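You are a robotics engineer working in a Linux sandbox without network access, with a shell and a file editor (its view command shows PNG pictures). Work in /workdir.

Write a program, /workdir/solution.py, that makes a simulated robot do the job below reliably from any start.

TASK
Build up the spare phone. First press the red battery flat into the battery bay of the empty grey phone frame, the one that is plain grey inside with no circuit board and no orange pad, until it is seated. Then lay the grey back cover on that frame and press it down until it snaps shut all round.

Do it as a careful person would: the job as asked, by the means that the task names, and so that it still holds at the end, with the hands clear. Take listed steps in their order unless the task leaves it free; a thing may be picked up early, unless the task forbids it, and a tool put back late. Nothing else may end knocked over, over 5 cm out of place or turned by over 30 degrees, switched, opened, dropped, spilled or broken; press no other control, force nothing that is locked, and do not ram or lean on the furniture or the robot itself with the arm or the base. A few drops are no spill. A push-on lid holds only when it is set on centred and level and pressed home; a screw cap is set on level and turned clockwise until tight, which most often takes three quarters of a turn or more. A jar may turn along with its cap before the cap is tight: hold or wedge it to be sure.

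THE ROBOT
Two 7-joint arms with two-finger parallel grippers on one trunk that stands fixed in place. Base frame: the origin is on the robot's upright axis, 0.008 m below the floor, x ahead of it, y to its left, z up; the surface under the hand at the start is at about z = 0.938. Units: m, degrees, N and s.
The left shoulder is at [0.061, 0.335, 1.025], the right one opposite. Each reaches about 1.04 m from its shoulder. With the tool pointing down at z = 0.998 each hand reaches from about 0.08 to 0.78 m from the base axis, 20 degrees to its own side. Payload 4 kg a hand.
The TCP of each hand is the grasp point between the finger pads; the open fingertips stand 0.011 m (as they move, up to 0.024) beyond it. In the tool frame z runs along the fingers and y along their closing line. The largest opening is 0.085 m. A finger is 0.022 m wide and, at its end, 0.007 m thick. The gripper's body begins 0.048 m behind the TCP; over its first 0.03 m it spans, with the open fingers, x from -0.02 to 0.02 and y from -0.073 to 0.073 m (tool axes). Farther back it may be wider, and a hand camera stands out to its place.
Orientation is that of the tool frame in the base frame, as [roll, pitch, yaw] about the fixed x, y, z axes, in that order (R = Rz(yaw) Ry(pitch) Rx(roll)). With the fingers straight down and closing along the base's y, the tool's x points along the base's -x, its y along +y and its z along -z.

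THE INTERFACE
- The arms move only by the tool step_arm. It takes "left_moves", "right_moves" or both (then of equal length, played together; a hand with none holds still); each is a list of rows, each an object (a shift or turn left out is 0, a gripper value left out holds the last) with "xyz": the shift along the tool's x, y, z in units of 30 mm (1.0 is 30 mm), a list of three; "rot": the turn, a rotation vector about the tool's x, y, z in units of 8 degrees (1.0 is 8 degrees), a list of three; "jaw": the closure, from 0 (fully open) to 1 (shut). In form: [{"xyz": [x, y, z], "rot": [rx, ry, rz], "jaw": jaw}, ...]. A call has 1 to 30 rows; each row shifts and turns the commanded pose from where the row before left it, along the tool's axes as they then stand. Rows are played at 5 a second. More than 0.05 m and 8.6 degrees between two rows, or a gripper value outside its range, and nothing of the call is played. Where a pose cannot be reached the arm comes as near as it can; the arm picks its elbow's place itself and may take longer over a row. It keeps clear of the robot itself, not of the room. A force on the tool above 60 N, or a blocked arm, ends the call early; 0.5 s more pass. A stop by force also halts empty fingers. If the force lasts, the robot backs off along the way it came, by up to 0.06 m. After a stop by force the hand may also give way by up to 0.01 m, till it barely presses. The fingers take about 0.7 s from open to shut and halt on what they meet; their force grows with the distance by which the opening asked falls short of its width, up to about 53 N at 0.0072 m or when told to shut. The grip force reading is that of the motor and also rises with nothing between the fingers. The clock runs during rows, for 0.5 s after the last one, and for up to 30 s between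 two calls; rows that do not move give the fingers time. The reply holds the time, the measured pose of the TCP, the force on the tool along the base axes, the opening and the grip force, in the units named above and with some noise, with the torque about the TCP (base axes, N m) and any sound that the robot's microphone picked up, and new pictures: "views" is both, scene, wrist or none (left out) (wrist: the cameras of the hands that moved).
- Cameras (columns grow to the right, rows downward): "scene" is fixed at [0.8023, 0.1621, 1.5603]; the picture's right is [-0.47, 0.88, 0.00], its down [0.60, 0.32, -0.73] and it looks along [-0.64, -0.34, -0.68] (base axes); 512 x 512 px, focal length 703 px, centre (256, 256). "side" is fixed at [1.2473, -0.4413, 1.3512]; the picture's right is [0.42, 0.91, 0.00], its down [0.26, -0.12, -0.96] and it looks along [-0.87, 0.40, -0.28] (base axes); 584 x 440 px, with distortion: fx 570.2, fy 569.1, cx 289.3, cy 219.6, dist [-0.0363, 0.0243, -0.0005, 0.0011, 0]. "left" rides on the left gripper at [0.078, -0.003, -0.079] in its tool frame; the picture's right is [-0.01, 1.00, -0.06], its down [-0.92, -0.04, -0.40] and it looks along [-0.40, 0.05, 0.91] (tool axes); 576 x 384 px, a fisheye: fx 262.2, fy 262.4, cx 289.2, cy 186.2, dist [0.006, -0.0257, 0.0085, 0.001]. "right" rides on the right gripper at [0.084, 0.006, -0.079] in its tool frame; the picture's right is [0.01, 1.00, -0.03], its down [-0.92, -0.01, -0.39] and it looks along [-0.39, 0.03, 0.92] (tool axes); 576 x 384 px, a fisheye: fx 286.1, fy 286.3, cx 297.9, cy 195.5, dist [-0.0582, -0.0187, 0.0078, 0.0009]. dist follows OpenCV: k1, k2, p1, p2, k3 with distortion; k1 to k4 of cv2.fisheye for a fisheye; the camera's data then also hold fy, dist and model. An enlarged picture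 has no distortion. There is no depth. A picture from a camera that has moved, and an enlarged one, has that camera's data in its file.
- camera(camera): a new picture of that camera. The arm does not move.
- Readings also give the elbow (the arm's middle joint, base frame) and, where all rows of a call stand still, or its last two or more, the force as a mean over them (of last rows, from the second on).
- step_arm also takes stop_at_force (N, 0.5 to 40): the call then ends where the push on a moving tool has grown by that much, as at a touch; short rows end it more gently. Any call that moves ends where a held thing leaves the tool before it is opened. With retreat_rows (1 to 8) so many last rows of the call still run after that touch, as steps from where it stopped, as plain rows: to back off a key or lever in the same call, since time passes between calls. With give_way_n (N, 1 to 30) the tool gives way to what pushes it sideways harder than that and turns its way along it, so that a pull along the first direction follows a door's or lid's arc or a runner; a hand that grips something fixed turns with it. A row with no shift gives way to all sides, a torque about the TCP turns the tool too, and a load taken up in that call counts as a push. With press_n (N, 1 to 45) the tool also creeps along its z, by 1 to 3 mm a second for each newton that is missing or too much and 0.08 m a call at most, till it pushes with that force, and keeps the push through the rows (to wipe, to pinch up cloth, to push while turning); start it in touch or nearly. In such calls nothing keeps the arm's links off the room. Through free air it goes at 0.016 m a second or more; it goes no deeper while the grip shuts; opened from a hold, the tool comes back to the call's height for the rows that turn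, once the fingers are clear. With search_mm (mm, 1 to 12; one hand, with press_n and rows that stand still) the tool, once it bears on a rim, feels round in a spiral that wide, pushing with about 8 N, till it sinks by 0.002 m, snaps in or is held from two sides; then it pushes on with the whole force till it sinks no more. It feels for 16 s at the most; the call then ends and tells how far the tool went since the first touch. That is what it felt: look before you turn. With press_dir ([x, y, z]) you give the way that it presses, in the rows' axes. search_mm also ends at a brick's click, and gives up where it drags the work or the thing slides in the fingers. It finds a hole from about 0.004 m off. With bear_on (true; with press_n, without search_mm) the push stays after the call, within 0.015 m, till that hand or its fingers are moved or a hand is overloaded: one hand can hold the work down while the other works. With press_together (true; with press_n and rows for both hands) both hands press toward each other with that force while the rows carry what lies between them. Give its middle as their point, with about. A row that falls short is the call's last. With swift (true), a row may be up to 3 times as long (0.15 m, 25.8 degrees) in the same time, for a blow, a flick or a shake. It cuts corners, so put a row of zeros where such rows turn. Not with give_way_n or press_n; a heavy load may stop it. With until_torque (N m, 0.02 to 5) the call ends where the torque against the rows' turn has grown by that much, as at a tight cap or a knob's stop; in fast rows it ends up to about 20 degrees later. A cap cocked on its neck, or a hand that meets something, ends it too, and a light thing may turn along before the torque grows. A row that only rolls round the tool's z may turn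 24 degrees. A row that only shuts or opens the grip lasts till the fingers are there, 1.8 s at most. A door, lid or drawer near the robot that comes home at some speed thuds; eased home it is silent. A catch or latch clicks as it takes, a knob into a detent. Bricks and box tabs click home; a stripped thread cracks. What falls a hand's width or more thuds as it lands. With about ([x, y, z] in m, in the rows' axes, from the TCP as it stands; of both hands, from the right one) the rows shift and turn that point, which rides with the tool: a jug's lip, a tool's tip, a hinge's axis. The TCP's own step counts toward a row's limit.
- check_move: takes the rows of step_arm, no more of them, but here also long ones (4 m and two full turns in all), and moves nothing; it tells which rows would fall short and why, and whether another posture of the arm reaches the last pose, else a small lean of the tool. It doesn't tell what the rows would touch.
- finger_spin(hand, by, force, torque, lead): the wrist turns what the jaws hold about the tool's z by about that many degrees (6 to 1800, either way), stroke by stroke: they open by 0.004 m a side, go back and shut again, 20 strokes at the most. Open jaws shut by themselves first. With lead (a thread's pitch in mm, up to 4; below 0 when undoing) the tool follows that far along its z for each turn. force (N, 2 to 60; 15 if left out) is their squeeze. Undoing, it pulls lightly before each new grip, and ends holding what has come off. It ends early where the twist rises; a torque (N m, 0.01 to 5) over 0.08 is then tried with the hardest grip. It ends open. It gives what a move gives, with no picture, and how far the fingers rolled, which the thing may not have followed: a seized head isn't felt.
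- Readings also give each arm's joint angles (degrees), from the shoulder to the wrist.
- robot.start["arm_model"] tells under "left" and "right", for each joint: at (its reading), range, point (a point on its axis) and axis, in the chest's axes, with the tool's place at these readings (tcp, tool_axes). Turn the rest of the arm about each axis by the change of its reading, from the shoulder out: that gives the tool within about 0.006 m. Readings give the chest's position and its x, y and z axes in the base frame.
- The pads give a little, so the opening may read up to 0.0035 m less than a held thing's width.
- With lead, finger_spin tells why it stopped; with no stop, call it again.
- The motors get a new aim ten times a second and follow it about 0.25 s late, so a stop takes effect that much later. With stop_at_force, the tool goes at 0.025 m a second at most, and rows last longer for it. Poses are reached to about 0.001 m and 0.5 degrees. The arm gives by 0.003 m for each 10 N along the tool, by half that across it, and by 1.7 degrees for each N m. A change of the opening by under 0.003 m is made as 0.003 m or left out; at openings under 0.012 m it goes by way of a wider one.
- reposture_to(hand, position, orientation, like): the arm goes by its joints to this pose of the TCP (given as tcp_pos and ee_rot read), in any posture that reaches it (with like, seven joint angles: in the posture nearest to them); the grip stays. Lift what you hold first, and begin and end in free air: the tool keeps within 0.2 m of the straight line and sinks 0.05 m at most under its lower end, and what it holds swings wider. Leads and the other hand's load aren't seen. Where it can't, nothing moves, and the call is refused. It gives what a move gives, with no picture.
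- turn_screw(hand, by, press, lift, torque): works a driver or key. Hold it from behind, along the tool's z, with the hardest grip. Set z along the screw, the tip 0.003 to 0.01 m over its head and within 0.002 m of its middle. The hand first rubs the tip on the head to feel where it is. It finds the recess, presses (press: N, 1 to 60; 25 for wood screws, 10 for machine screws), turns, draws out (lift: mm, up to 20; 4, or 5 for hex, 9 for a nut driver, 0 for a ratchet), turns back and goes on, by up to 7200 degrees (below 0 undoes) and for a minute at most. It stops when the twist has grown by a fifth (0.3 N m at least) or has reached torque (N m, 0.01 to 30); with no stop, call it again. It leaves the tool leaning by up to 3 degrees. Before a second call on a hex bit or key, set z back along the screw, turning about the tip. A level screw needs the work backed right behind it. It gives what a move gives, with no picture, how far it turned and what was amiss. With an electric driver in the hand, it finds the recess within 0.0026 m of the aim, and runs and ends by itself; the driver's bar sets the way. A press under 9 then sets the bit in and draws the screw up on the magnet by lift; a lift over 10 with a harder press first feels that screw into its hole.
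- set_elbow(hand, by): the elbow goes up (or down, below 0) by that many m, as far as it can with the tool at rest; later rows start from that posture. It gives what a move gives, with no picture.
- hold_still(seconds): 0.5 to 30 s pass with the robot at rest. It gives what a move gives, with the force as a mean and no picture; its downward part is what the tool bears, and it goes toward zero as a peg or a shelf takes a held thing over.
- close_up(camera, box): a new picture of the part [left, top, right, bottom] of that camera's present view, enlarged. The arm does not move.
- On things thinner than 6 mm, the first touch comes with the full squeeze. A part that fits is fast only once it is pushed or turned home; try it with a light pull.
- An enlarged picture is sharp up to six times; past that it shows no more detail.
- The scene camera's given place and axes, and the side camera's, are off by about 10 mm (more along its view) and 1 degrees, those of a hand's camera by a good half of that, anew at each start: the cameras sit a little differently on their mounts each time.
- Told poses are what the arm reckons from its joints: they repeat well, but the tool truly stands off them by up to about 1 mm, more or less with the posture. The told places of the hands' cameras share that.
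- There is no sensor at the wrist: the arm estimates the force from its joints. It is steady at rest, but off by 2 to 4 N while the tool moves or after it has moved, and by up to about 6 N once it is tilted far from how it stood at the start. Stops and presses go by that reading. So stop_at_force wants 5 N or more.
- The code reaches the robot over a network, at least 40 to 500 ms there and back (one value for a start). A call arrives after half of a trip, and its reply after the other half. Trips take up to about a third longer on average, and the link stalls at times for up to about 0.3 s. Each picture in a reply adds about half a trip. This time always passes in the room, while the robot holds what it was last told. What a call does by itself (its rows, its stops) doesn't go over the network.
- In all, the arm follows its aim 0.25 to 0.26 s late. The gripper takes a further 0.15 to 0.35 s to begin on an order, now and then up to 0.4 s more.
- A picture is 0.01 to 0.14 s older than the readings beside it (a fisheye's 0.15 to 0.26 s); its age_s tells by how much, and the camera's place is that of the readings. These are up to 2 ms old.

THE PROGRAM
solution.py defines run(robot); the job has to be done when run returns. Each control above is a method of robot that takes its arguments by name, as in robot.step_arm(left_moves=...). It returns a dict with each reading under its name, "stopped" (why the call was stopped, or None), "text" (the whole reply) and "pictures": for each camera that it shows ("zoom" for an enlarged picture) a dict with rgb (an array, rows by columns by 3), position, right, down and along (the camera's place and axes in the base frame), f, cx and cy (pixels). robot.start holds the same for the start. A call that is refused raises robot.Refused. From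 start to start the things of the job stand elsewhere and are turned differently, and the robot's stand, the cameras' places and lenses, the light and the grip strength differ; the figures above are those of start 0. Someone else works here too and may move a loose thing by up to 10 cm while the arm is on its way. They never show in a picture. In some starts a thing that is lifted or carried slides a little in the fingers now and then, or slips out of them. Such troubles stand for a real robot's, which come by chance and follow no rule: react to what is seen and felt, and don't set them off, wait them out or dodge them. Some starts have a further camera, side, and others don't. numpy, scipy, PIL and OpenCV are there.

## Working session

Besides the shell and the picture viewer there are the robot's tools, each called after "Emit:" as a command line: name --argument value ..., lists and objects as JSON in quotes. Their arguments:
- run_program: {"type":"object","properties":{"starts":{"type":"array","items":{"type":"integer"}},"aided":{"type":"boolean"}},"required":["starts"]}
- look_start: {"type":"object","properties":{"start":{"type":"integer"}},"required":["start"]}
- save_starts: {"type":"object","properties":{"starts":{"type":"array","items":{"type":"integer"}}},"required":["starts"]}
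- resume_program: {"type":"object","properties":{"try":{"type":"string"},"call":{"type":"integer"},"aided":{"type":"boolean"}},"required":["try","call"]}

Start 0 reads:
t: 0.0
left_tcp_pos: [0.4395, 0.1341, 1.1009]
left_ee_rot: [180.0, 0.0, 179.9]
left_ft_force: [0.0, 0.0, 0.0]
left_torque: [0.0, 0.0, 0.0]
left_gripper_width: 0.0852
left_gripper_force: 0.1
left_joint angles: [8.6, 17.7, -26.5, 77.2, 7.8, 86.9, 145.6]
left_elbow: [0.1849, 0.3169, 1.4271]
right_tcp_pos: [0.4268, -0.1712, 1.1007]
right_ee_rot: [-180.0, -0.1, 179.9]
right_ft_force: [0.0, 0.0, 0.0]
right_torque: [0.0, 0.0, 0.0]
right_gripper_width: 0.0852
right_gripper_force: 0.1
right_joint angles: [-16.7, 20.0, -57.6, 81.5, 16.8, 87.6, 139.9]
right_elbow: [0.1911, -0.3781, 1.4222]
chest position: [-0.0001, 0.0001, 1.025]
chest axes: [[1.0, 0.0003, 0.0], [-0.0003, 1.0, 0.0], [0.0, 0.0, 1.0]]
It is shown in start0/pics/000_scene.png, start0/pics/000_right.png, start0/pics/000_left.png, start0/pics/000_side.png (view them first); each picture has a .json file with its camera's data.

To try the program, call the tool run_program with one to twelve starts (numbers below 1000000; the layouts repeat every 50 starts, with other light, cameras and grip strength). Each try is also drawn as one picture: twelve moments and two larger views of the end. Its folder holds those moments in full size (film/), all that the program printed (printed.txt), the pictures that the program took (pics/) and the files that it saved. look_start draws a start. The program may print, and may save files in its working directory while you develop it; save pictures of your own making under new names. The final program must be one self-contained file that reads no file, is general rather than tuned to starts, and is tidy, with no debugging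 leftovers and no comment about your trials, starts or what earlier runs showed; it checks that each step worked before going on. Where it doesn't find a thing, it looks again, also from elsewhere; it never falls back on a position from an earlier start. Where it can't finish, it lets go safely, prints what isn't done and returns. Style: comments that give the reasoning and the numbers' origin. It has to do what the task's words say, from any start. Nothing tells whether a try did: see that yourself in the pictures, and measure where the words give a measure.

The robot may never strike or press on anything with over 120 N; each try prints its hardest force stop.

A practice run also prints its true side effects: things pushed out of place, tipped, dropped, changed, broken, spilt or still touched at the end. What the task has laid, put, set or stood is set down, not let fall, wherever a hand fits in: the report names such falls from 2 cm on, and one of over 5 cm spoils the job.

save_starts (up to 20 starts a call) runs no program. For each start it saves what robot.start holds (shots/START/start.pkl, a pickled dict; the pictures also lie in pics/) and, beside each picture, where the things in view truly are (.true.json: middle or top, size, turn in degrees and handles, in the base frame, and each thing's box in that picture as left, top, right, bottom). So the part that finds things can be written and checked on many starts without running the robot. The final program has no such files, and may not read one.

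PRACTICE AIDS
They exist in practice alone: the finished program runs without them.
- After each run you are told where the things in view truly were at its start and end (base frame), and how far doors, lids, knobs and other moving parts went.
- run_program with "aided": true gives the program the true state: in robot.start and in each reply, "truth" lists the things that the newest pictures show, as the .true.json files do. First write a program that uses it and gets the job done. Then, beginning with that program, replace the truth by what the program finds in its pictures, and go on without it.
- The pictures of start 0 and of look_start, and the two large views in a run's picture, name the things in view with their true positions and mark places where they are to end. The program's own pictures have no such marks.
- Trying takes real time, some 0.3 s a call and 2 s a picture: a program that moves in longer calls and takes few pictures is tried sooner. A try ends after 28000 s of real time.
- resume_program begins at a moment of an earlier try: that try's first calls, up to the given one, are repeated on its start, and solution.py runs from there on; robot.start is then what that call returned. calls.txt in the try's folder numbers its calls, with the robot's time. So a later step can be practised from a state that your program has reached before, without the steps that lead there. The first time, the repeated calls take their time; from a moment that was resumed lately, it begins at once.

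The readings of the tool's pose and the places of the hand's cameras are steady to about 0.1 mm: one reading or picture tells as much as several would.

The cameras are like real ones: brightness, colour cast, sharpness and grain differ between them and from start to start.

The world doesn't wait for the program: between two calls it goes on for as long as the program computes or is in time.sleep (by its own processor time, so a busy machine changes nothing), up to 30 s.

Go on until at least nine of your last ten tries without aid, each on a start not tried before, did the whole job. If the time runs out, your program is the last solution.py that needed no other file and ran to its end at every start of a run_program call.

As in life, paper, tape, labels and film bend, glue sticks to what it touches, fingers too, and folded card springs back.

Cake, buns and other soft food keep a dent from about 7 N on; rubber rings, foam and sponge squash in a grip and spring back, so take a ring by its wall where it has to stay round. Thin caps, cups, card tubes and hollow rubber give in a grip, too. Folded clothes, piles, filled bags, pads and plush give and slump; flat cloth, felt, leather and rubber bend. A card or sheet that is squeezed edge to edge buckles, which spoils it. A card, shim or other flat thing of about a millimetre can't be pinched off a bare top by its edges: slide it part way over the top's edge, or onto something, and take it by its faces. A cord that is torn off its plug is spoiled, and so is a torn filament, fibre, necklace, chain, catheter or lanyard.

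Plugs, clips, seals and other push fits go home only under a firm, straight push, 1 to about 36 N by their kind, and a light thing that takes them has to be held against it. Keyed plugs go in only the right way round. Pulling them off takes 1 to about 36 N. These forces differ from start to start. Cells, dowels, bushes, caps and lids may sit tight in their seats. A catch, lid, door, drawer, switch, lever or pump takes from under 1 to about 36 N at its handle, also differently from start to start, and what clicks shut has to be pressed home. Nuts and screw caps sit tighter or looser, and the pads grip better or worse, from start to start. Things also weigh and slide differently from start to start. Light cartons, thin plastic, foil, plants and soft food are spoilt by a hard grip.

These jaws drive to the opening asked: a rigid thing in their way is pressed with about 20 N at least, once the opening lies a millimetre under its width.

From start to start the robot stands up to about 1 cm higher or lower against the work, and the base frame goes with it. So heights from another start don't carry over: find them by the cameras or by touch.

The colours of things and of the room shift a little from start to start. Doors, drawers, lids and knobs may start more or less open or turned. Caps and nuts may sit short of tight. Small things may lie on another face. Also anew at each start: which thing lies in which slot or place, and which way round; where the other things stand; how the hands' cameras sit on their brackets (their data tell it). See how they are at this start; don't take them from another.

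```bash
cd /workdir; ls -laR . | head -50; cat start0/pics/*.json; nproc; python3 -c "import cv2, scipy, numpy; print(cv2.__version__, scipy.__version__, numpy.__version__)"
```

```text
.:
total 16
drwxr-xr-x  4 agent agent 4096 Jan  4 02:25 .
drwxr-xr-x 22 root  root  4096 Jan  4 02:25 ..
drwxr-xr-x  2 agent agent 4096 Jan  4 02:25 pics
drwxr-xr-x  3 agent agent 4096 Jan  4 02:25 start0

./pics:
total 8
drwxr-xr-x 2 agent agent 4096 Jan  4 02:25 .
drwxr-xr-x 4 agent agent 4096 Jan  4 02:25 ..

./start0:
total 12
drwxr-xr-x 3 agent agent 4096 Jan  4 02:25 .
drwxr-xr-x 4 agent agent 4096 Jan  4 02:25 ..
drwxr-xr-x 2 agent agent 4096 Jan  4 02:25 pics

./start0/pics:
total 1440
drwxr-xr-x 2 agent agent   4096 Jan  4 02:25 .
drwxr-xr-x 3 agent agent   4096 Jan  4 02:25 ..
-rw-r--r-- 1 agent agent    271 Jan  1  1970 000_left.json
-rw-r--r-- 1 agent agent 304914 Jan  1  1970 000_left.png
-rw-r--r-- 1 agent agent    275 Jan  1  1970 000_right.json
-rw-r--r-- 1 agent agent 305275 Jan  1  1970 000_right.png
-rw-r--r-- 1 agent agent    198 Jan  1  1970 000_scene.json
-rw-r--r-- 1 agent agent 431704 Jan  1  1970 000_scene.png
-rw-r--r-- 1 agent agent    277 Jan  1  1970 000_side.json
-rw-r--r-- 1 agent agent 398819 Jan  1  1970 000_side.png
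{"position": [0.3596, 0.1313, 1.1786], "right": [0.0142, 0.998, 0.0622], "down": [0.9151, -0.0381, 0.4013], "along": [0.4028, 0.0512, -0.9139], "f": 262.2, "cx": 289.2, "cy": 186.2, "fy": 262.4, "dist": [0.006, -0.0257, 0.0085, 0.001], "model": "fisheye", "age_s": 0.224}{"position": [0.3423, -0.1656, 1.1806], "right": [-0.006, 0.9995, 0.0308], "down": [0.922, -0.0065, 0.3871], "along": [0.3872, 0.0307, -0.9215], "f": 286.1, "cx": 297.9, "cy": 195.5, "fy": 286.3, "dist": [-0.0582, -0.0187, 0.0078, 0.0009], "model": "fisheye", "age_s": 0.249}{"position": [0.8023, 0.1621, 1.5603], "right": [-0.4678, 0.8839, 0.0], "down": [0.6048, 0.3201, -0.7292], "along": [-0.6445, -0.3411, -0.6843], "f": 703.4, "cx": 256.0, "cy": 256.0, "age_s": 0.028}{"position": [1.2473, -0.4413, 1.3512], "right": [0.4169, 0.9089, 0.0], "down": [0.2569, -0.1178, -0.9592], "along": [-0.8719, 0.3999, -0.2826], "f": 570.2, "cx": 289.3, "cy": 219.6, "fy": 569.1, "dist": [-0.0363, 0.0243, -0.0005, 0.0011, 0], "model": "radial", "age_s": 0.038}2
4.12.0 1.16.1 2.3.5
```

View /workdir/start0/pics/000_scene.png

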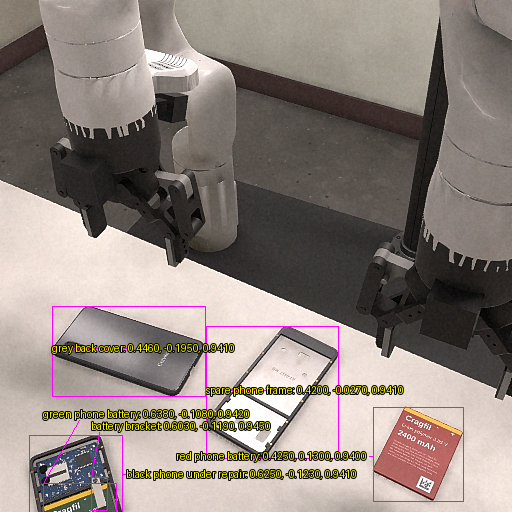

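View /workdir/start0/pics/000_right.png

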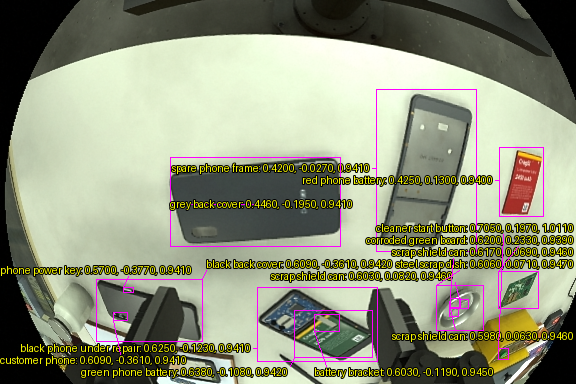

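View /workdir/start0/pics/000_left.png

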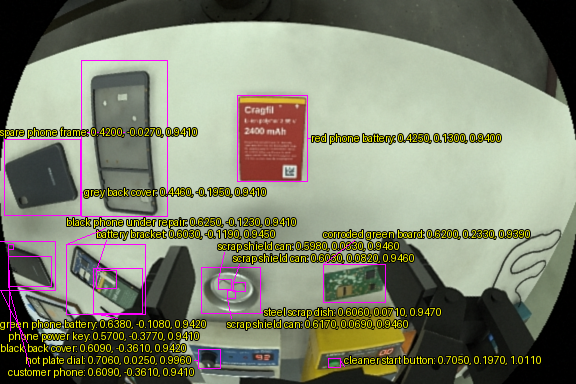

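View /workdir/start0/pics/000_side.png

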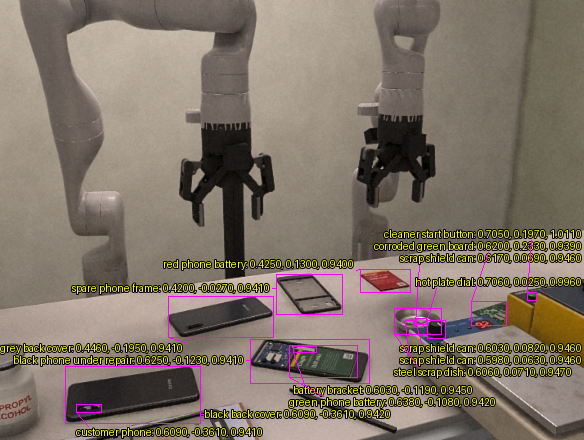

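Emit:
save_starts --starts '[0,1,2,3,4,5,6,7,8,9,10,11,12,13,14,15,16,17,18,19]'

```text
shots/0: start.pkl, pics/000_scene.true.json, pics/000_right.true.json, pics/000_left.true.json, pics/000_side.true.json
shots/1: start.pkl, pics/000_scene.true.json, pics/000_right.true.json, pics/000_left.true.json, pics/000_side.true.json
shots/2: start.pkl, pics/000_scene.true.json, pics/000_right.true.json, pics/000_left.true.json, pics/000_side.true.json
shots/3: start.pkl, pics/000_scene.true.json, pics/000_right.true.json, pics/000_left.true.json, pics/000_side.true.json
shots/4: start.pkl, pics/000_scene.true.json, pics/000_right.true.json, pics/000_left.true.json, pics/000_side.true.json
shots/5: start.pkl, pics/000_scene.true.json, pics/000_right.true.json, pics/000_left.true.json, pics/000_side.true.json
shots/6: start.pkl, pics/000_scene.true.json, pics/000_right.true.json, pics/000_left.true.json, pics/000_side.true.json
shots/7: start.pkl, pics/000_scene.true.json, pics/000_right.true.json, pics/000_left.true.json, pics/000_side.true.json
shots/8: start.pkl, pics/000_scene.true.json, pics/000_right.true.json, pics/000_left.true.json, pics/000_side.true.json
shots/9: start.pkl, pics/000_scene.true.json, pics/000_right.true.json, pics/000_left.true.json, pics/000_side.true.json
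shots/10: start.pkl, pics/000_scene.true.json, pics/000_right.true.json, pics/000_left.true.json, pics/000_side.true.json
shots/11: start.pkl, pics/000_scene.true.json, pics/000_right.true.json, pics/000_left.true.json, pics/000_side.true.json
shots/12: start.pkl, pics/000_scene.true.json, pics/000_right.true.json, pics/000_left.true.json, pics/000_side.true.json
shots/13: start.pkl, pics/000_scene.true.json, pics/000_right.true.json, pics/000_left.true.json, pics/000_side.true.json
shots/14: start.pkl, pics/000_scene.true.json, pics/000_right.true.json, pics/000_left.true.json, pics/000_side.true.json
shots/15: start.pkl, pics/000_scene.true.json, pics/000_right.true.json, pics/000_left.true.json, pics/000_side.true.json
shots/16: start.pkl, pics/000_scene.true.json, pics/000_right.true.json, pics/000_left.true.json, pics/000_side.true.json
shots/17: start.pkl, pics/000_scene.true.json, pics/000_right.true.json, pics/000_left.true.json, pics/000_side.true.json
shots/18: start.pkl, pics/000_scene.true.json, pics/000_right.true.json, pics/000_left.true.json, pics/000_side.true.json
shots/19: start.pkl, pics/000_scene.true.json, pics/000_right.true.json, pics/000_left.true.json, pics/000_side.true.json
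```

```bash
cd /workdir; ls -R shots/0; python3 - <<'E'
import pickle, json
s=pickle.load(open('shots/0/start.pkl','rb'))
for k,v in s.items():
    if k=='pictures':
        for c,p in v.items(): print(c,{a:(b.shape if a=='rgb' else b) for a,b in p.items()})
    else: print(k,':',v)
print(json.dumps(json.load(open('shots/0/pics/000_right.true.json'))))
E
```

```text
shots/0:
pics
start.pkl

shots/0/pics:
000_left.json
000_left.png
000_left.true.json
000_right.json
000_right.png
000_right.true.json
000_scene.json
000_scene.png
000_scene.true.json
000_side.json
000_side.png
000_side.true.json
stopped : None
text : t: 0.0
left_tcp_pos: [0.4395, 0.1341, 1.1009]
left_ee_rot: [180.0, 0.0, 179.9]
left_ft_force: [0.0, 0.0, 0.0]
left_torque: [0.0, 0.0, 0.0]
left_gripper_width: 0.0852
left_gripper_force: 0.1
left_joint angles: [8.6, 17.7, -26.5, 77.2, 7.8, 86.9, 145.6]
left_elbow: [0.1849, 0.3169, 1.4271]
right_tcp_pos: [0.4268, -0.1712, 1.1007]
right_ee_rot: [-180.0, -0.1, 179.9]
right_ft_force: [0.0, 0.0, 0.0]
right_torque: [0.0, 0.0, 0.0]
right_gripper_width: 0.0852
right_gripper_force: 0.1
right_joint angles: [-16.7, 20.0, -57.6, 81.5, 16.8, 87.6, 139.9]
right_elbow: [0.1911, -0.3781, 1.4222]
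chest position: [-0.0001, 0.0001, 1.025]
chest axes: [[1.0, 0.0003, 0.0], [-0.0003, 1.0, 0.0], [0.0, 0.0, 1.0]]
t : 0.0
left_tcp_pos : [0.4395, 0.1341, 1.1009]
left_ee_rot : [180.0, 0.0, 179.9]
left_ft_force : [0.0, 0.0, 0.0]
left_torque : [0.0, 0.0, 0.0]
left_gripper_width : 0.0852
left_gripper_force : 0.1
left_joint angles : [8.6, 17.7, -26.5, 77.2, 7.8, 86.9, 145.6]
left_elbow : [0.1849, 0.3169, 1.4271]
right_tcp_pos : [0.4268, -0.1712, 1.1007]
right_ee_rot : [-180.0, -0.1, 179.9]
right_ft_force : [0.0, 0.0, 0.0]
right_torque : [0.0, 0.0, 0.0]
right_gripper_width : 0.0852
right_gripper_force : 0.1
right_joint angles : [-16.7, 20.0, -57.6, 81.5, 16.8, 87.6, 139.9]
right_elbow : [0.1911, -0.3781, 1.4222]
chest position : [-0.0001, 0.0001, 1.025]
chest axes : [[1.0, 0.0003, 0.0], [-0.0003, 1.0, 0.0], [0.0, 0.0, 1.0]]
scene {'position': array([0.8023, 0.1621, 1.5603]), 'right': array([-0.4678,  0.8839,  0.    ]), 'down': array([ 0.6048,  0.3201, -0.7292]), 'along': array([-0.6445, -0.3411, -0.6843]), 'f': 703.4, 'cx': 256.0, 'cy': 256.0, 'age_s': 0.028, 'rgb': (512, 512, 3)}
right {'position': array([ 0.3423, -0.1656,  1.1806]), 'right': array([-0.006 ,  0.9995,  0.0308]), 'down': array([ 0.922 , -0.0065,  0.3871]), 'along': array([ 0.3872,  0.0307, -0.9215]), 'f': 286.1, 'cx': 297.9, 'cy': 195.5, 'fy': 286.3, 'dist': array([-0.0582, -0.0187,  0.0078,  0.0009]), 'model': 'fisheye', 'age_s': 0.249, 'rgb': (384, 576, 3)}
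left {'position': array([0.3596, 0.1313, 1.1786]), 'right': array([0.0142, 0.998 , 0.0622]), 'down': array([ 0.9151, -0.0381,  0.4013]), 'along': array([ 0.4028,  0.0512, -0.9139]), 'f': 262.2, 'cx': 289.2, 'cy': 186.2, 'fy': 262.4, 'dist': array([ 0.006 , -0.0257,  0.0085,  0.001 ]), 'model': 'fisheye', 'age_s': 0.224, 'rgb': (384, 576, 3)}
side {'position': array([ 1.2473, -0.4413,  1.3512]), 'right': array([0.4169, 0.9089, 0.    ]), 'down': array([ 0.2569, -0.1178, -0.9592]), 'along': array([-0.8719,  0.3999, -0.2826]), 'f': 570.2, 'cx': 289.3, 'cy': 219.6, 'fy': 569.1, 'dist': array([-0.0363,  0.0243, -0.0005,  0.0011,  0.    ]), 'model': 'radial', 'age_s': 0.038, 'rgb': (440, 584, 3)}
arm_model : {'left': {'at': [8.64, 17.69, -26.48, 77.2, 7.75, 86.91, 145.64], 'range': [[-175.0, 175.0], [-126.0, 126.0], [-175.0, 175.0], [2.0, 145.0], [-175.0, 175.0], [-117.0, 117.0], [-175.0, 175.0]], 'point': [[0.06, 0.33, -0.1284], [0.0608, 0.3353, 0.0], [0.125, 0.332, 0.2004], [0.1846, 0.3172, 0.4017], [0.3527, 0.1942, 0.3913], [0.4399, 0.1342, 0.3855], [0.4396, 0.134, 0.2181]], 'axis': [[0.0, 0.0, -1.0], [0.1502, 0.9887, 0.0], [0.3004, -0.0457, 0.9527], [0.5544, 0.8211, -0.1355], [0.8234, -0.5649, -0.0542], [0.5657, 0.8246, -0.0008], [-0.0007, -0.0005, -1.0]], 'slides': [False, False, False, False, False, False, False], 'tcp': [0.4395, 0.1339, 0.076], 'tool_axes': [[-1.0, 0.0015, 0.0007], [0.0015, 1.0, -0.0005], [-0.0007, -0.0005, -1.0]]}, 'right': {'at': [-16.71, 20.02, -57.58, 81.53, 16.76, 87.63, 139.91], 'range': [[-175.0, 175.0], [-126.0, 126.0], [-175.0, 175.0], [2.0, 145.0], [-175.0, 175.0], [-117.0, 117.0], [-175.0, 175.0]], 'point': [[0.06, -0.33, -0.1284], [0.0585, -0.3351, 0.0], [0.1256, -0.362, 0.1977], [0.1907, -0.3779, 0.3972], [0.3464, -0.2394, 0.39], [0.4274, -0.1713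, 0.3854], [0.4269, -0.1712, 0.218]], 'axis': [[0.0, 0.0, 1.0], [0.2875, 0.9578, 0.0], [-0.3278, 0.0984, -0.9396], [-0.6055, 0.7415, 0.2889], [-0.7655, -0.6419, 0.0432], [-0.6425, 0.7663, 0.0009], [0.002, 0.0005, 1.0]], 'slides': [False, False, False, False, False, False, False], 'tcp': [0.4267, -0.1713, 0.0759], 'tool_axes': [[-1.0, 0.0019, 0.002], [0.0019, 1.0, -0.0005], [-0.002, -0.0005, -1.0]]}}
{"time_s": 0.0, "things": [{"name": "spare phone frame", "centre": [0.42, -0.027, 0.941], "size": [0.072, 0.154, 0.006], "yaw": -96.0, "tilt": 0, "foot_top_z": [0.938, 0.943], "box": [376, 89, 476, 251]}, {"name": "grey back cover", "centre": [0.446, -0.195, 0.941], "size": [0.076, 0.158, 0.007], "yaw": -175.0, "tilt": 0, "foot_top_z": [0.938, 0.945], "box": [170, 157, 340, 246]}, {"name": "red phone battery", "centre": [0.425, 0.13, 0.94], "size": [0.061, 0.082, 0.004], "yaw": 87.0, "tilt": 0, "foot_top_z": [0.938, 0.941], "box": [499, 147, 543, 216]}, {"name": "scrap shield can", "centre": [0.603, 0.082, 0.946], "size": [0.012, 0.01, 0.003], "yaw": 106.0, "tilt": 0, "foot_top_z": [0.945, 0.948], "box": [459, 299, 468, 308]}, {"name": "scrap shield can", "centre": [0.598, 0.063, 0.946], "size": [0.012, 0.01, 0.003], "yaw": -134.0, "tilt": 0, "foot_top_z": [0.945, 0.948], "box": [450, 298, 460, 308]}, {"name": "steel scrap dish", "centre": [0.606, 0.071, 0.947], "size": [0.07, 0.068, 0.019], "yaw": 106.0, "tilt": 0, "foot_top_z": [0.938, 0.957], "box": [436, 285, 483, 330]}, {"name": "battery bracket", "centre": [0.603, -0.119, 0.945], "handles": [[0.612, -0.108, 0.947]], "moves": "turns", "axis": [0.0, 0.0, -1.0], "pivot": [0.593, -0.13, 0.944], "now": 0.0, "shut_open": [0.0, 95.0], "box": [314, 314, 339, 331]}, {"name": "scrap shield can", "centre": [0.617, 0.069, 0.946], "size":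 [0.012, 0.01, 0.003], "yaw": -14.0, "tilt": 0, "foot_top_z": [0.945, 0.948], "box": [449, 307, 458, 316]}, {"name": "black phone under repair", "centre": [0.625, -0.123, 0.941], "size": [0.072, 0.154, 0.007], "yaw": 139.0, "tilt": 0, "foot_top_z": [0.938, 0.945], "box": [257, 287, 377, 361]}, {"name": "corroded green board", "centre": [0.62, 0.233, 0.939], "size": [0.056, 0.085, 0.003], "yaw": -174.0, "tilt": 0, "foot_top_z": [0.938, 0.94], "box": [498, 271, 538, 308]}, {"name": "green phone battery", "centre": [0.638, -0.108, 0.942], "size": [0.061, 0.082, 0.004], "yaw": 139.0, "tilt": 0, "foot_top_z": [0.94, 0.943], "box": [294, 310, 372, 357]}, {"name": "cleaner start button", "centre": [0.705, 0.197, 1.011], "handles": [[0.705, 0.197, 1.014]], "moves": "slides", "axis": [0.0, 0.0, -1.0], "now": -0.0, "shut_open": [0.0, 0.003], "box": [498, 348, 508, 359]}, {"name": "phone power key", "centre": [0.57, -0.377, 0.941], "handles": [[0.568, -0.376, 0.941]], "moves": "slides", "axis": [0.99, -0.12, 0.0], "now": -0.0, "shut_open": [0.0, 0.001], "box": [123, 287, 133, 292]}, {"name": "black back cover", "centre": [0.609, -0.361, 0.942], "size": [0.076, 0.158, 0.007], "yaw": 173.0, "tilt": 0, "foot_top_z": [0.938, 0.945], "box": [96, 279, 202, 341]}, {"name": "hot plate dial", "centre": [0.706, 0.025, 0.996], "moves": "turns", "axis": [0.0, 0.0, -1.0], "pivot": [0.706, 0.025, 0.988], "now": 0.0, "shut_open": [0.0, 90.0]}, {"name": "customer phone", "centre": [0.609, -0.361, 0.941], "size": [0.072, 0.154, 0.006], "yaw": 173.0, "tilt": 0, "foot_top_z": [0.938, 0.943], "box": [113, 312, 127, 320]}]}
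```

```bash
cd /workdir; cat > tt.py <<'E'
import pickle, json, glob, sys
def truth(n):
    d={}
    for f in glob.glob(f'shots/{n}/pics/*.true.json'):
        for t in json.load(open(f))['things']:
            d[t['name']]=t
    return d
if __name__=='__main__':
  for n in range(int(sys.argv[1]),int(sys.argv[2])):
    s=pickle.load(open(f'shots/{n}/start.pkl','rb'))
    d=truth(n)
    print(n, list(s['pictures']), s['left_tcp_pos'], s['right_tcp_pos'], s['chest position'])
    print('   ',*[ (k[:5],d[k]['centre'],d[k]['yaw'],d[k]['tilt'],d[k]['size']) for k in ['spare phone frame','grey back cover','red phone battery'] if k in d])
E
python3 tt.py 0 20
python3 - <<'E'
import pickle, numpy as np
from PIL import Image
for cam in ['scene','left','right']:
    ims=[pickle.load(open(f'/workdir/shots/{n}/start.pkl','rb'))['pictures'][cam]['rgb'] for n in range(12)]
    print([i.shape for i in ims])
    c=4 if cam=='scene' else 3
    Image.fromarray(np.vstack([np.hstack(ims[i:i+c]) for i in range(0,12,c)])).save(f'/workdir/pics/m_{cam}.png')
E
```

```text
0 ['scene', 'right', 'left', 'side'] [0.4395, 0.1341, 1.1009] [0.4268, -0.1712, 1.1007] [-0.0001, 0.0001, 1.025]
    ('spare', [0.42, -0.027, 0.941], -96.0, 0, [0.072, 0.154, 0.006]) ('grey ', [0.446, -0.195, 0.941], -175.0, 0, [0.076, 0.158, 0.007]) ('red p', [0.425, 0.13, 0.94], 87.0, 0, [0.061, 0.082, 0.004])
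1 ['scene', 'right', 'left', 'side'] [0.4047, 0.218, 1.1729] [0.3482, -0.1422, 1.1932] [-0.0001, -0.0001, 1.0248]
    ('spare', [0.445, 0.022, 0.926], 81.0, 0, [0.072, 0.154, 0.006]) ('grey ', [0.514, -0.159, 0.927], -169.0, 0, [0.076, 0.158, 0.007]) ('red p', [0.489, 0.141, 0.925], 107.0, 0, [0.061, 0.082, 0.004])
2 ['scene', 'right', 'left', 'side'] [0.4496, 0.0957, 1.0908] [0.4071, -0.213, 1.1418] [-0.0001, 0.0001, 1.0248]
    ('spare', [0.488, -0.079, 0.93], 113.0, 0, [0.072, 0.154, 0.006]) ('grey ', [0.527, -0.242, 0.931], -165.0, 0, [0.076, 0.158, 0.007]) ('red p', [0.532, 0.081, 0.929], 85.0, 0, [0.061, 0.082, 0.004])
3 ['scene', 'right', 'left', 'side'] [0.3867, 0.2486, 1.1759] [0.4539, -0.0732, 1.0957] [0.0, 0.0001, 1.0249]
    ('spare', [0.545, 0.176, 0.935], 15.0, 0, [0.072, 0.154, 0.006]) ('grey ', [0.475, -0.122, 0.936], -165.0, 0, [0.076, 0.158, 0.007]) ('red p', [0.442, 0.198, 0.934], 88.0, 0, [0.061, 0.082, 0.004])
4 ['scene', 'right', 'left', 'side'] [0.3606, 0.1068, 1.1714] [0.3176, -0.2007, 1.1951] [0.0002, -0.0, 1.0248]
    ('spare', [0.404, -0.061, 0.924], 167.0, 0, [0.072, 0.154, 0.006]) ('grey ', [0.488, -0.242, 0.925], -166.0, 0, [0.076, 0.158, 0.007]) ('red p', [0.483, 0.094, 0.923], 80.0, 0, [0.061, 0.082, 0.004])
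5 ['scene', 'right', 'left', 'side'] [0.3608, 0.1062, 1.1458] [0.4058, -0.2162, 1.1701] [-0.0, -0.0, 1.0248]
    ('spare', [0.511, -0.071, 0.929], 68.0, 0, [0.072, 0.154, 0.006]) ('grey ', [0.508, -0.239, 0.93], -176.0, 0, [0.076, 0.158, 0.007]) ('red p', [0.534, 0.083, 0.928], 91.0, 0, [0.061, 0.082, 0.004])
6 ['scene', 'right', 'left', 'side'] [0.4436, 0.1211, 1.1355] [0.3099, -0.2131, 1.2185] [0.0001, 0.0001, 1.0248]
    ('spare', [0.527, -0.063, 0.928], -96.0, 0, [0.072, 0.154, 0.006]) ('grey ', [0.522, -0.213, 0.929], 168.0, 0, [0.076, 0.158, 0.007]) ('red p', [0.521, 0.106, 0.927], 99.0, 0, [0.061, 0.082, 0.004])
7 ['scene', 'right', 'left', 'side'] [0.4302, 0.1628, 1.096] [0.3841, -0.2534, 1.1905] [0.0001, 0.0, 1.0249]
    ('spare', [0.408, -0.032, 0.935], -54.0, 0, [0.072, 0.154, 0.006]) ('grey ', [0.481, -0.228, 0.936], -171.0, 0, [0.076, 0.158, 0.007]) ('red p', [0.448, 0.095, 0.934], 93.0, 0, [0.061, 0.082, 0.004])
8 ['scene', 'right', 'left', 'side'] [0.4435, 0.1201, 1.0945] [0.3307, -0.1786, 1.2189] [0.0, 0.0001, 1.0248]
    ('spare', [0.553, -0.053, 0.934], -26.0, 0, [0.072, 0.154, 0.006]) ('grey ', [0.477, -0.243, 0.934], -168.0, 0, [0.076, 0.158, 0.007]) ('red p', [0.486, 0.086, 0.933], 77.0, 0, [0.061, 0.082, 0.004])
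9 ['scene', 'right', 'left', 'side'] [0.3647, 0.0908, 1.1602] [0.423, -0.1804, 1.1529] [-0.0, -0.0, 1.0247]
    ('spare', [0.411, -0.136, 0.929], -172.0, 0, [0.072, 0.154, 0.006]) ('grey ', [0.505, -0.147, 0.93], -169.0, 0, [0.076, 0.158, 0.007]) ('red p', [0.466, 0.169, 0.928], 108.0, 0, [0.061, 0.082, 0.004])
10 ['scene', 'right', 'left', 'side'] [0.3684, 0.0775, 1.1375] [0.3789, -0.2599, 1.1299] [-0.0001, 0.0, 1.0247]
    ('spare', [0.483, -0.019, 0.94], -136.0, 0, [0.072, 0.154, 0.006]) ('grey ', [0.506, -0.233, 0.941], 159.0, 0, [0.076, 0.158, 0.007]) ('red p', [0.492, 0.088, 0.939], 77.0, 0, [0.061, 0.082, 0.004])
11 ['scene', 'right', 'left', 'side'] [0.3977, 0.2316, 1.1676] [0.441, -0.1295, 1.0948] [0.0, -0.0, 1.0249]
    ('spare', [0.43, 0.071, 0.934], 122.0, 0, [0.072, 0.154, 0.006]) ('grey ', [0.453, -0.108, 0.935], -176.0, 0, [0.076, 0.158, 0.007]) ('red p', [0.415, 0.214, 0.933], 93.0, 0, [0.061, 0.082, 0.004])
12 ['scene', 'right', 'left', 'side'] [0.3746, 0.2664, 1.2047] [0.441, -0.1327, 1.0995] [-0.0, -0.0002, 1.0247]
    ('spare', [0.572, 0.218, 0.939], -1.0, 0, [0.072, 0.154, 0.006]) ('grey ', [0.551, -0.159, 0.939], 168.0, 0, [0.076, 0.158, 0.007]) ('red p', [0.483, 0.18, 0.938], 108.0, 0, [0.061, 0.082, 0.004])
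13 ['scene', 'right', 'left', 'side'] [0.44, 0.1338, 1.1092] [0.3824, -0.2558, 1.1632] [0.0, 0.0001, 1.0247]
    ('spare', [0.382, -0.023, 0.925], 19.0, 0, [0.072, 0.154, 0.006]) ('grey ', [0.446, -0.228, 0.926], 177.0, 0, [0.076, 0.158, 0.007]) ('red p', [0.439, 0.094, 0.924], 96.0, 0, [0.061, 0.082, 0.004])
14 ['scene', 'right', 'left', 'side'] [0.3527, 0.1293, 1.1803] [0.4008, -0.2241, 1.1466] [-0.0, -0.0001, 1.0248]
    ('spare', [0.349, -0.016, 0.939], -161.0, 0, [0.072, 0.154, 0.006]) ('grey ', [0.444, -0.216, 0.94], 168.0, 0, [0.076, 0.158, 0.007]) ('red p', [0.414, 0.113, 0.938], 75.0, 0, [0.061, 0.082, 0.004])
15 ['scene', 'right', 'left', 'side'] [0.4218, 0.1821, 1.123] [0.353, -0.1301, 1.1721] [0.0, 0.0001, 1.0247]
    ('spare', [0.494, 0.067, 0.936], -159.0, 0, [0.072, 0.154, 0.006]) ('grey ', [0.483, -0.142, 0.936], 172.0, 0, [0.076, 0.158, 0.007]) ('red p', [0.446, 0.183, 0.935], 109.0, 0, [0.061, 0.082, 0.004])
16 ['scene', 'right', 'left', 'side'] [0.3564, 0.121, 1.1667] [0.4211, -0.1841, 1.1443] [0.0, -0.0002, 1.0248]
    ('spare', [0.519, 0.016, 0.925], -169.0, 0, [0.072, 0.154, 0.006]) ('grey ', [0.52, -0.163, 0.926], -161.0, 0, [0.076, 0.158, 0.007]) ('red p', [0.504, 0.172, 0.924], 101.0, 0, [0.061, 0.082, 0.004])
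17 ['scene', 'right', 'left', 'side'] [0.3318, 0.1776, 1.207] [0.3577, -0.116, 1.1776] [0.0001, 0.0002, 1.0248]
    ('spare', [0.352, -0.057, 0.943], 174.0, 0, [0.072, 0.154, 0.006]) ('grey ', [0.446, -0.094, 0.944], 176.0, 0, [0.076, 0.158, 0.007]) ('red p', [0.414, 0.219, 0.942], 100.0, 0, [0.061, 0.082, 0.004])
18 ['scene', 'right', 'left', 'side'] [0.3372, 0.1664, 1.19] [0.3679, -0.0786, 1.1442] [0.0001, 0.0001, 1.0246]
    ('spare', [0.433, 0.09, 0.94], 106.0, 0, [0.072, 0.154, 0.006]) ('grey ', [0.506, -0.108, 0.941], 173.0, 0, [0.076, 0.158, 0.007]) ('red p', [0.438, 0.21, 0.939], 88.0, 0, [0.061, 0.082, 0.004])
19 ['scene', 'right', 'left', 'side'] [0.4204, 0.1863, 1.1437] [0.3615, -0.1035, 1.1653] [-0.0001, -0.0, 1.0247]
    ('spare', [0.485, 0.065, 0.924], -165.0, 0, [0.072, 0.154, 0.006]) ('grey ', [0.496, -0.138, 0.925], -170.0, 0, [0.076, 0.158, 0.007]) ('red p', [0.452, 0.193, 0.923], 78.0, 0, [0.061, 0.082, 0.004])
[(512, 512, 3), (512, 512, 3), (512, 512, 3), (512, 512, 3), (512, 512, 3), (512, 512, 3), (512, 512, 3), (512, 512, 3), (512, 512, 3), (512, 512, 3), (512, 512, 3), (512, 512, 3)]
[(384, 576, 3), (384, 576, 3), (384, 576, 3), (384, 576, 3), (384, 576, 3), (384, 576, 3), (384, 576, 3), (384, 576, 3), (384, 576, 3), (384, 576, 3), (384, 576, 3), (384, 576, 3)]
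[(384, 576, 3), (384, 576, 3), (384, 576, 3), (384, 576, 3), (384, 576, 3), (384, 576, 3), (384, 576, 3), (384, 576, 3), (384, 576, 3), (384, 576, 3), (384, 576, 3), (384, 576, 3)]
```

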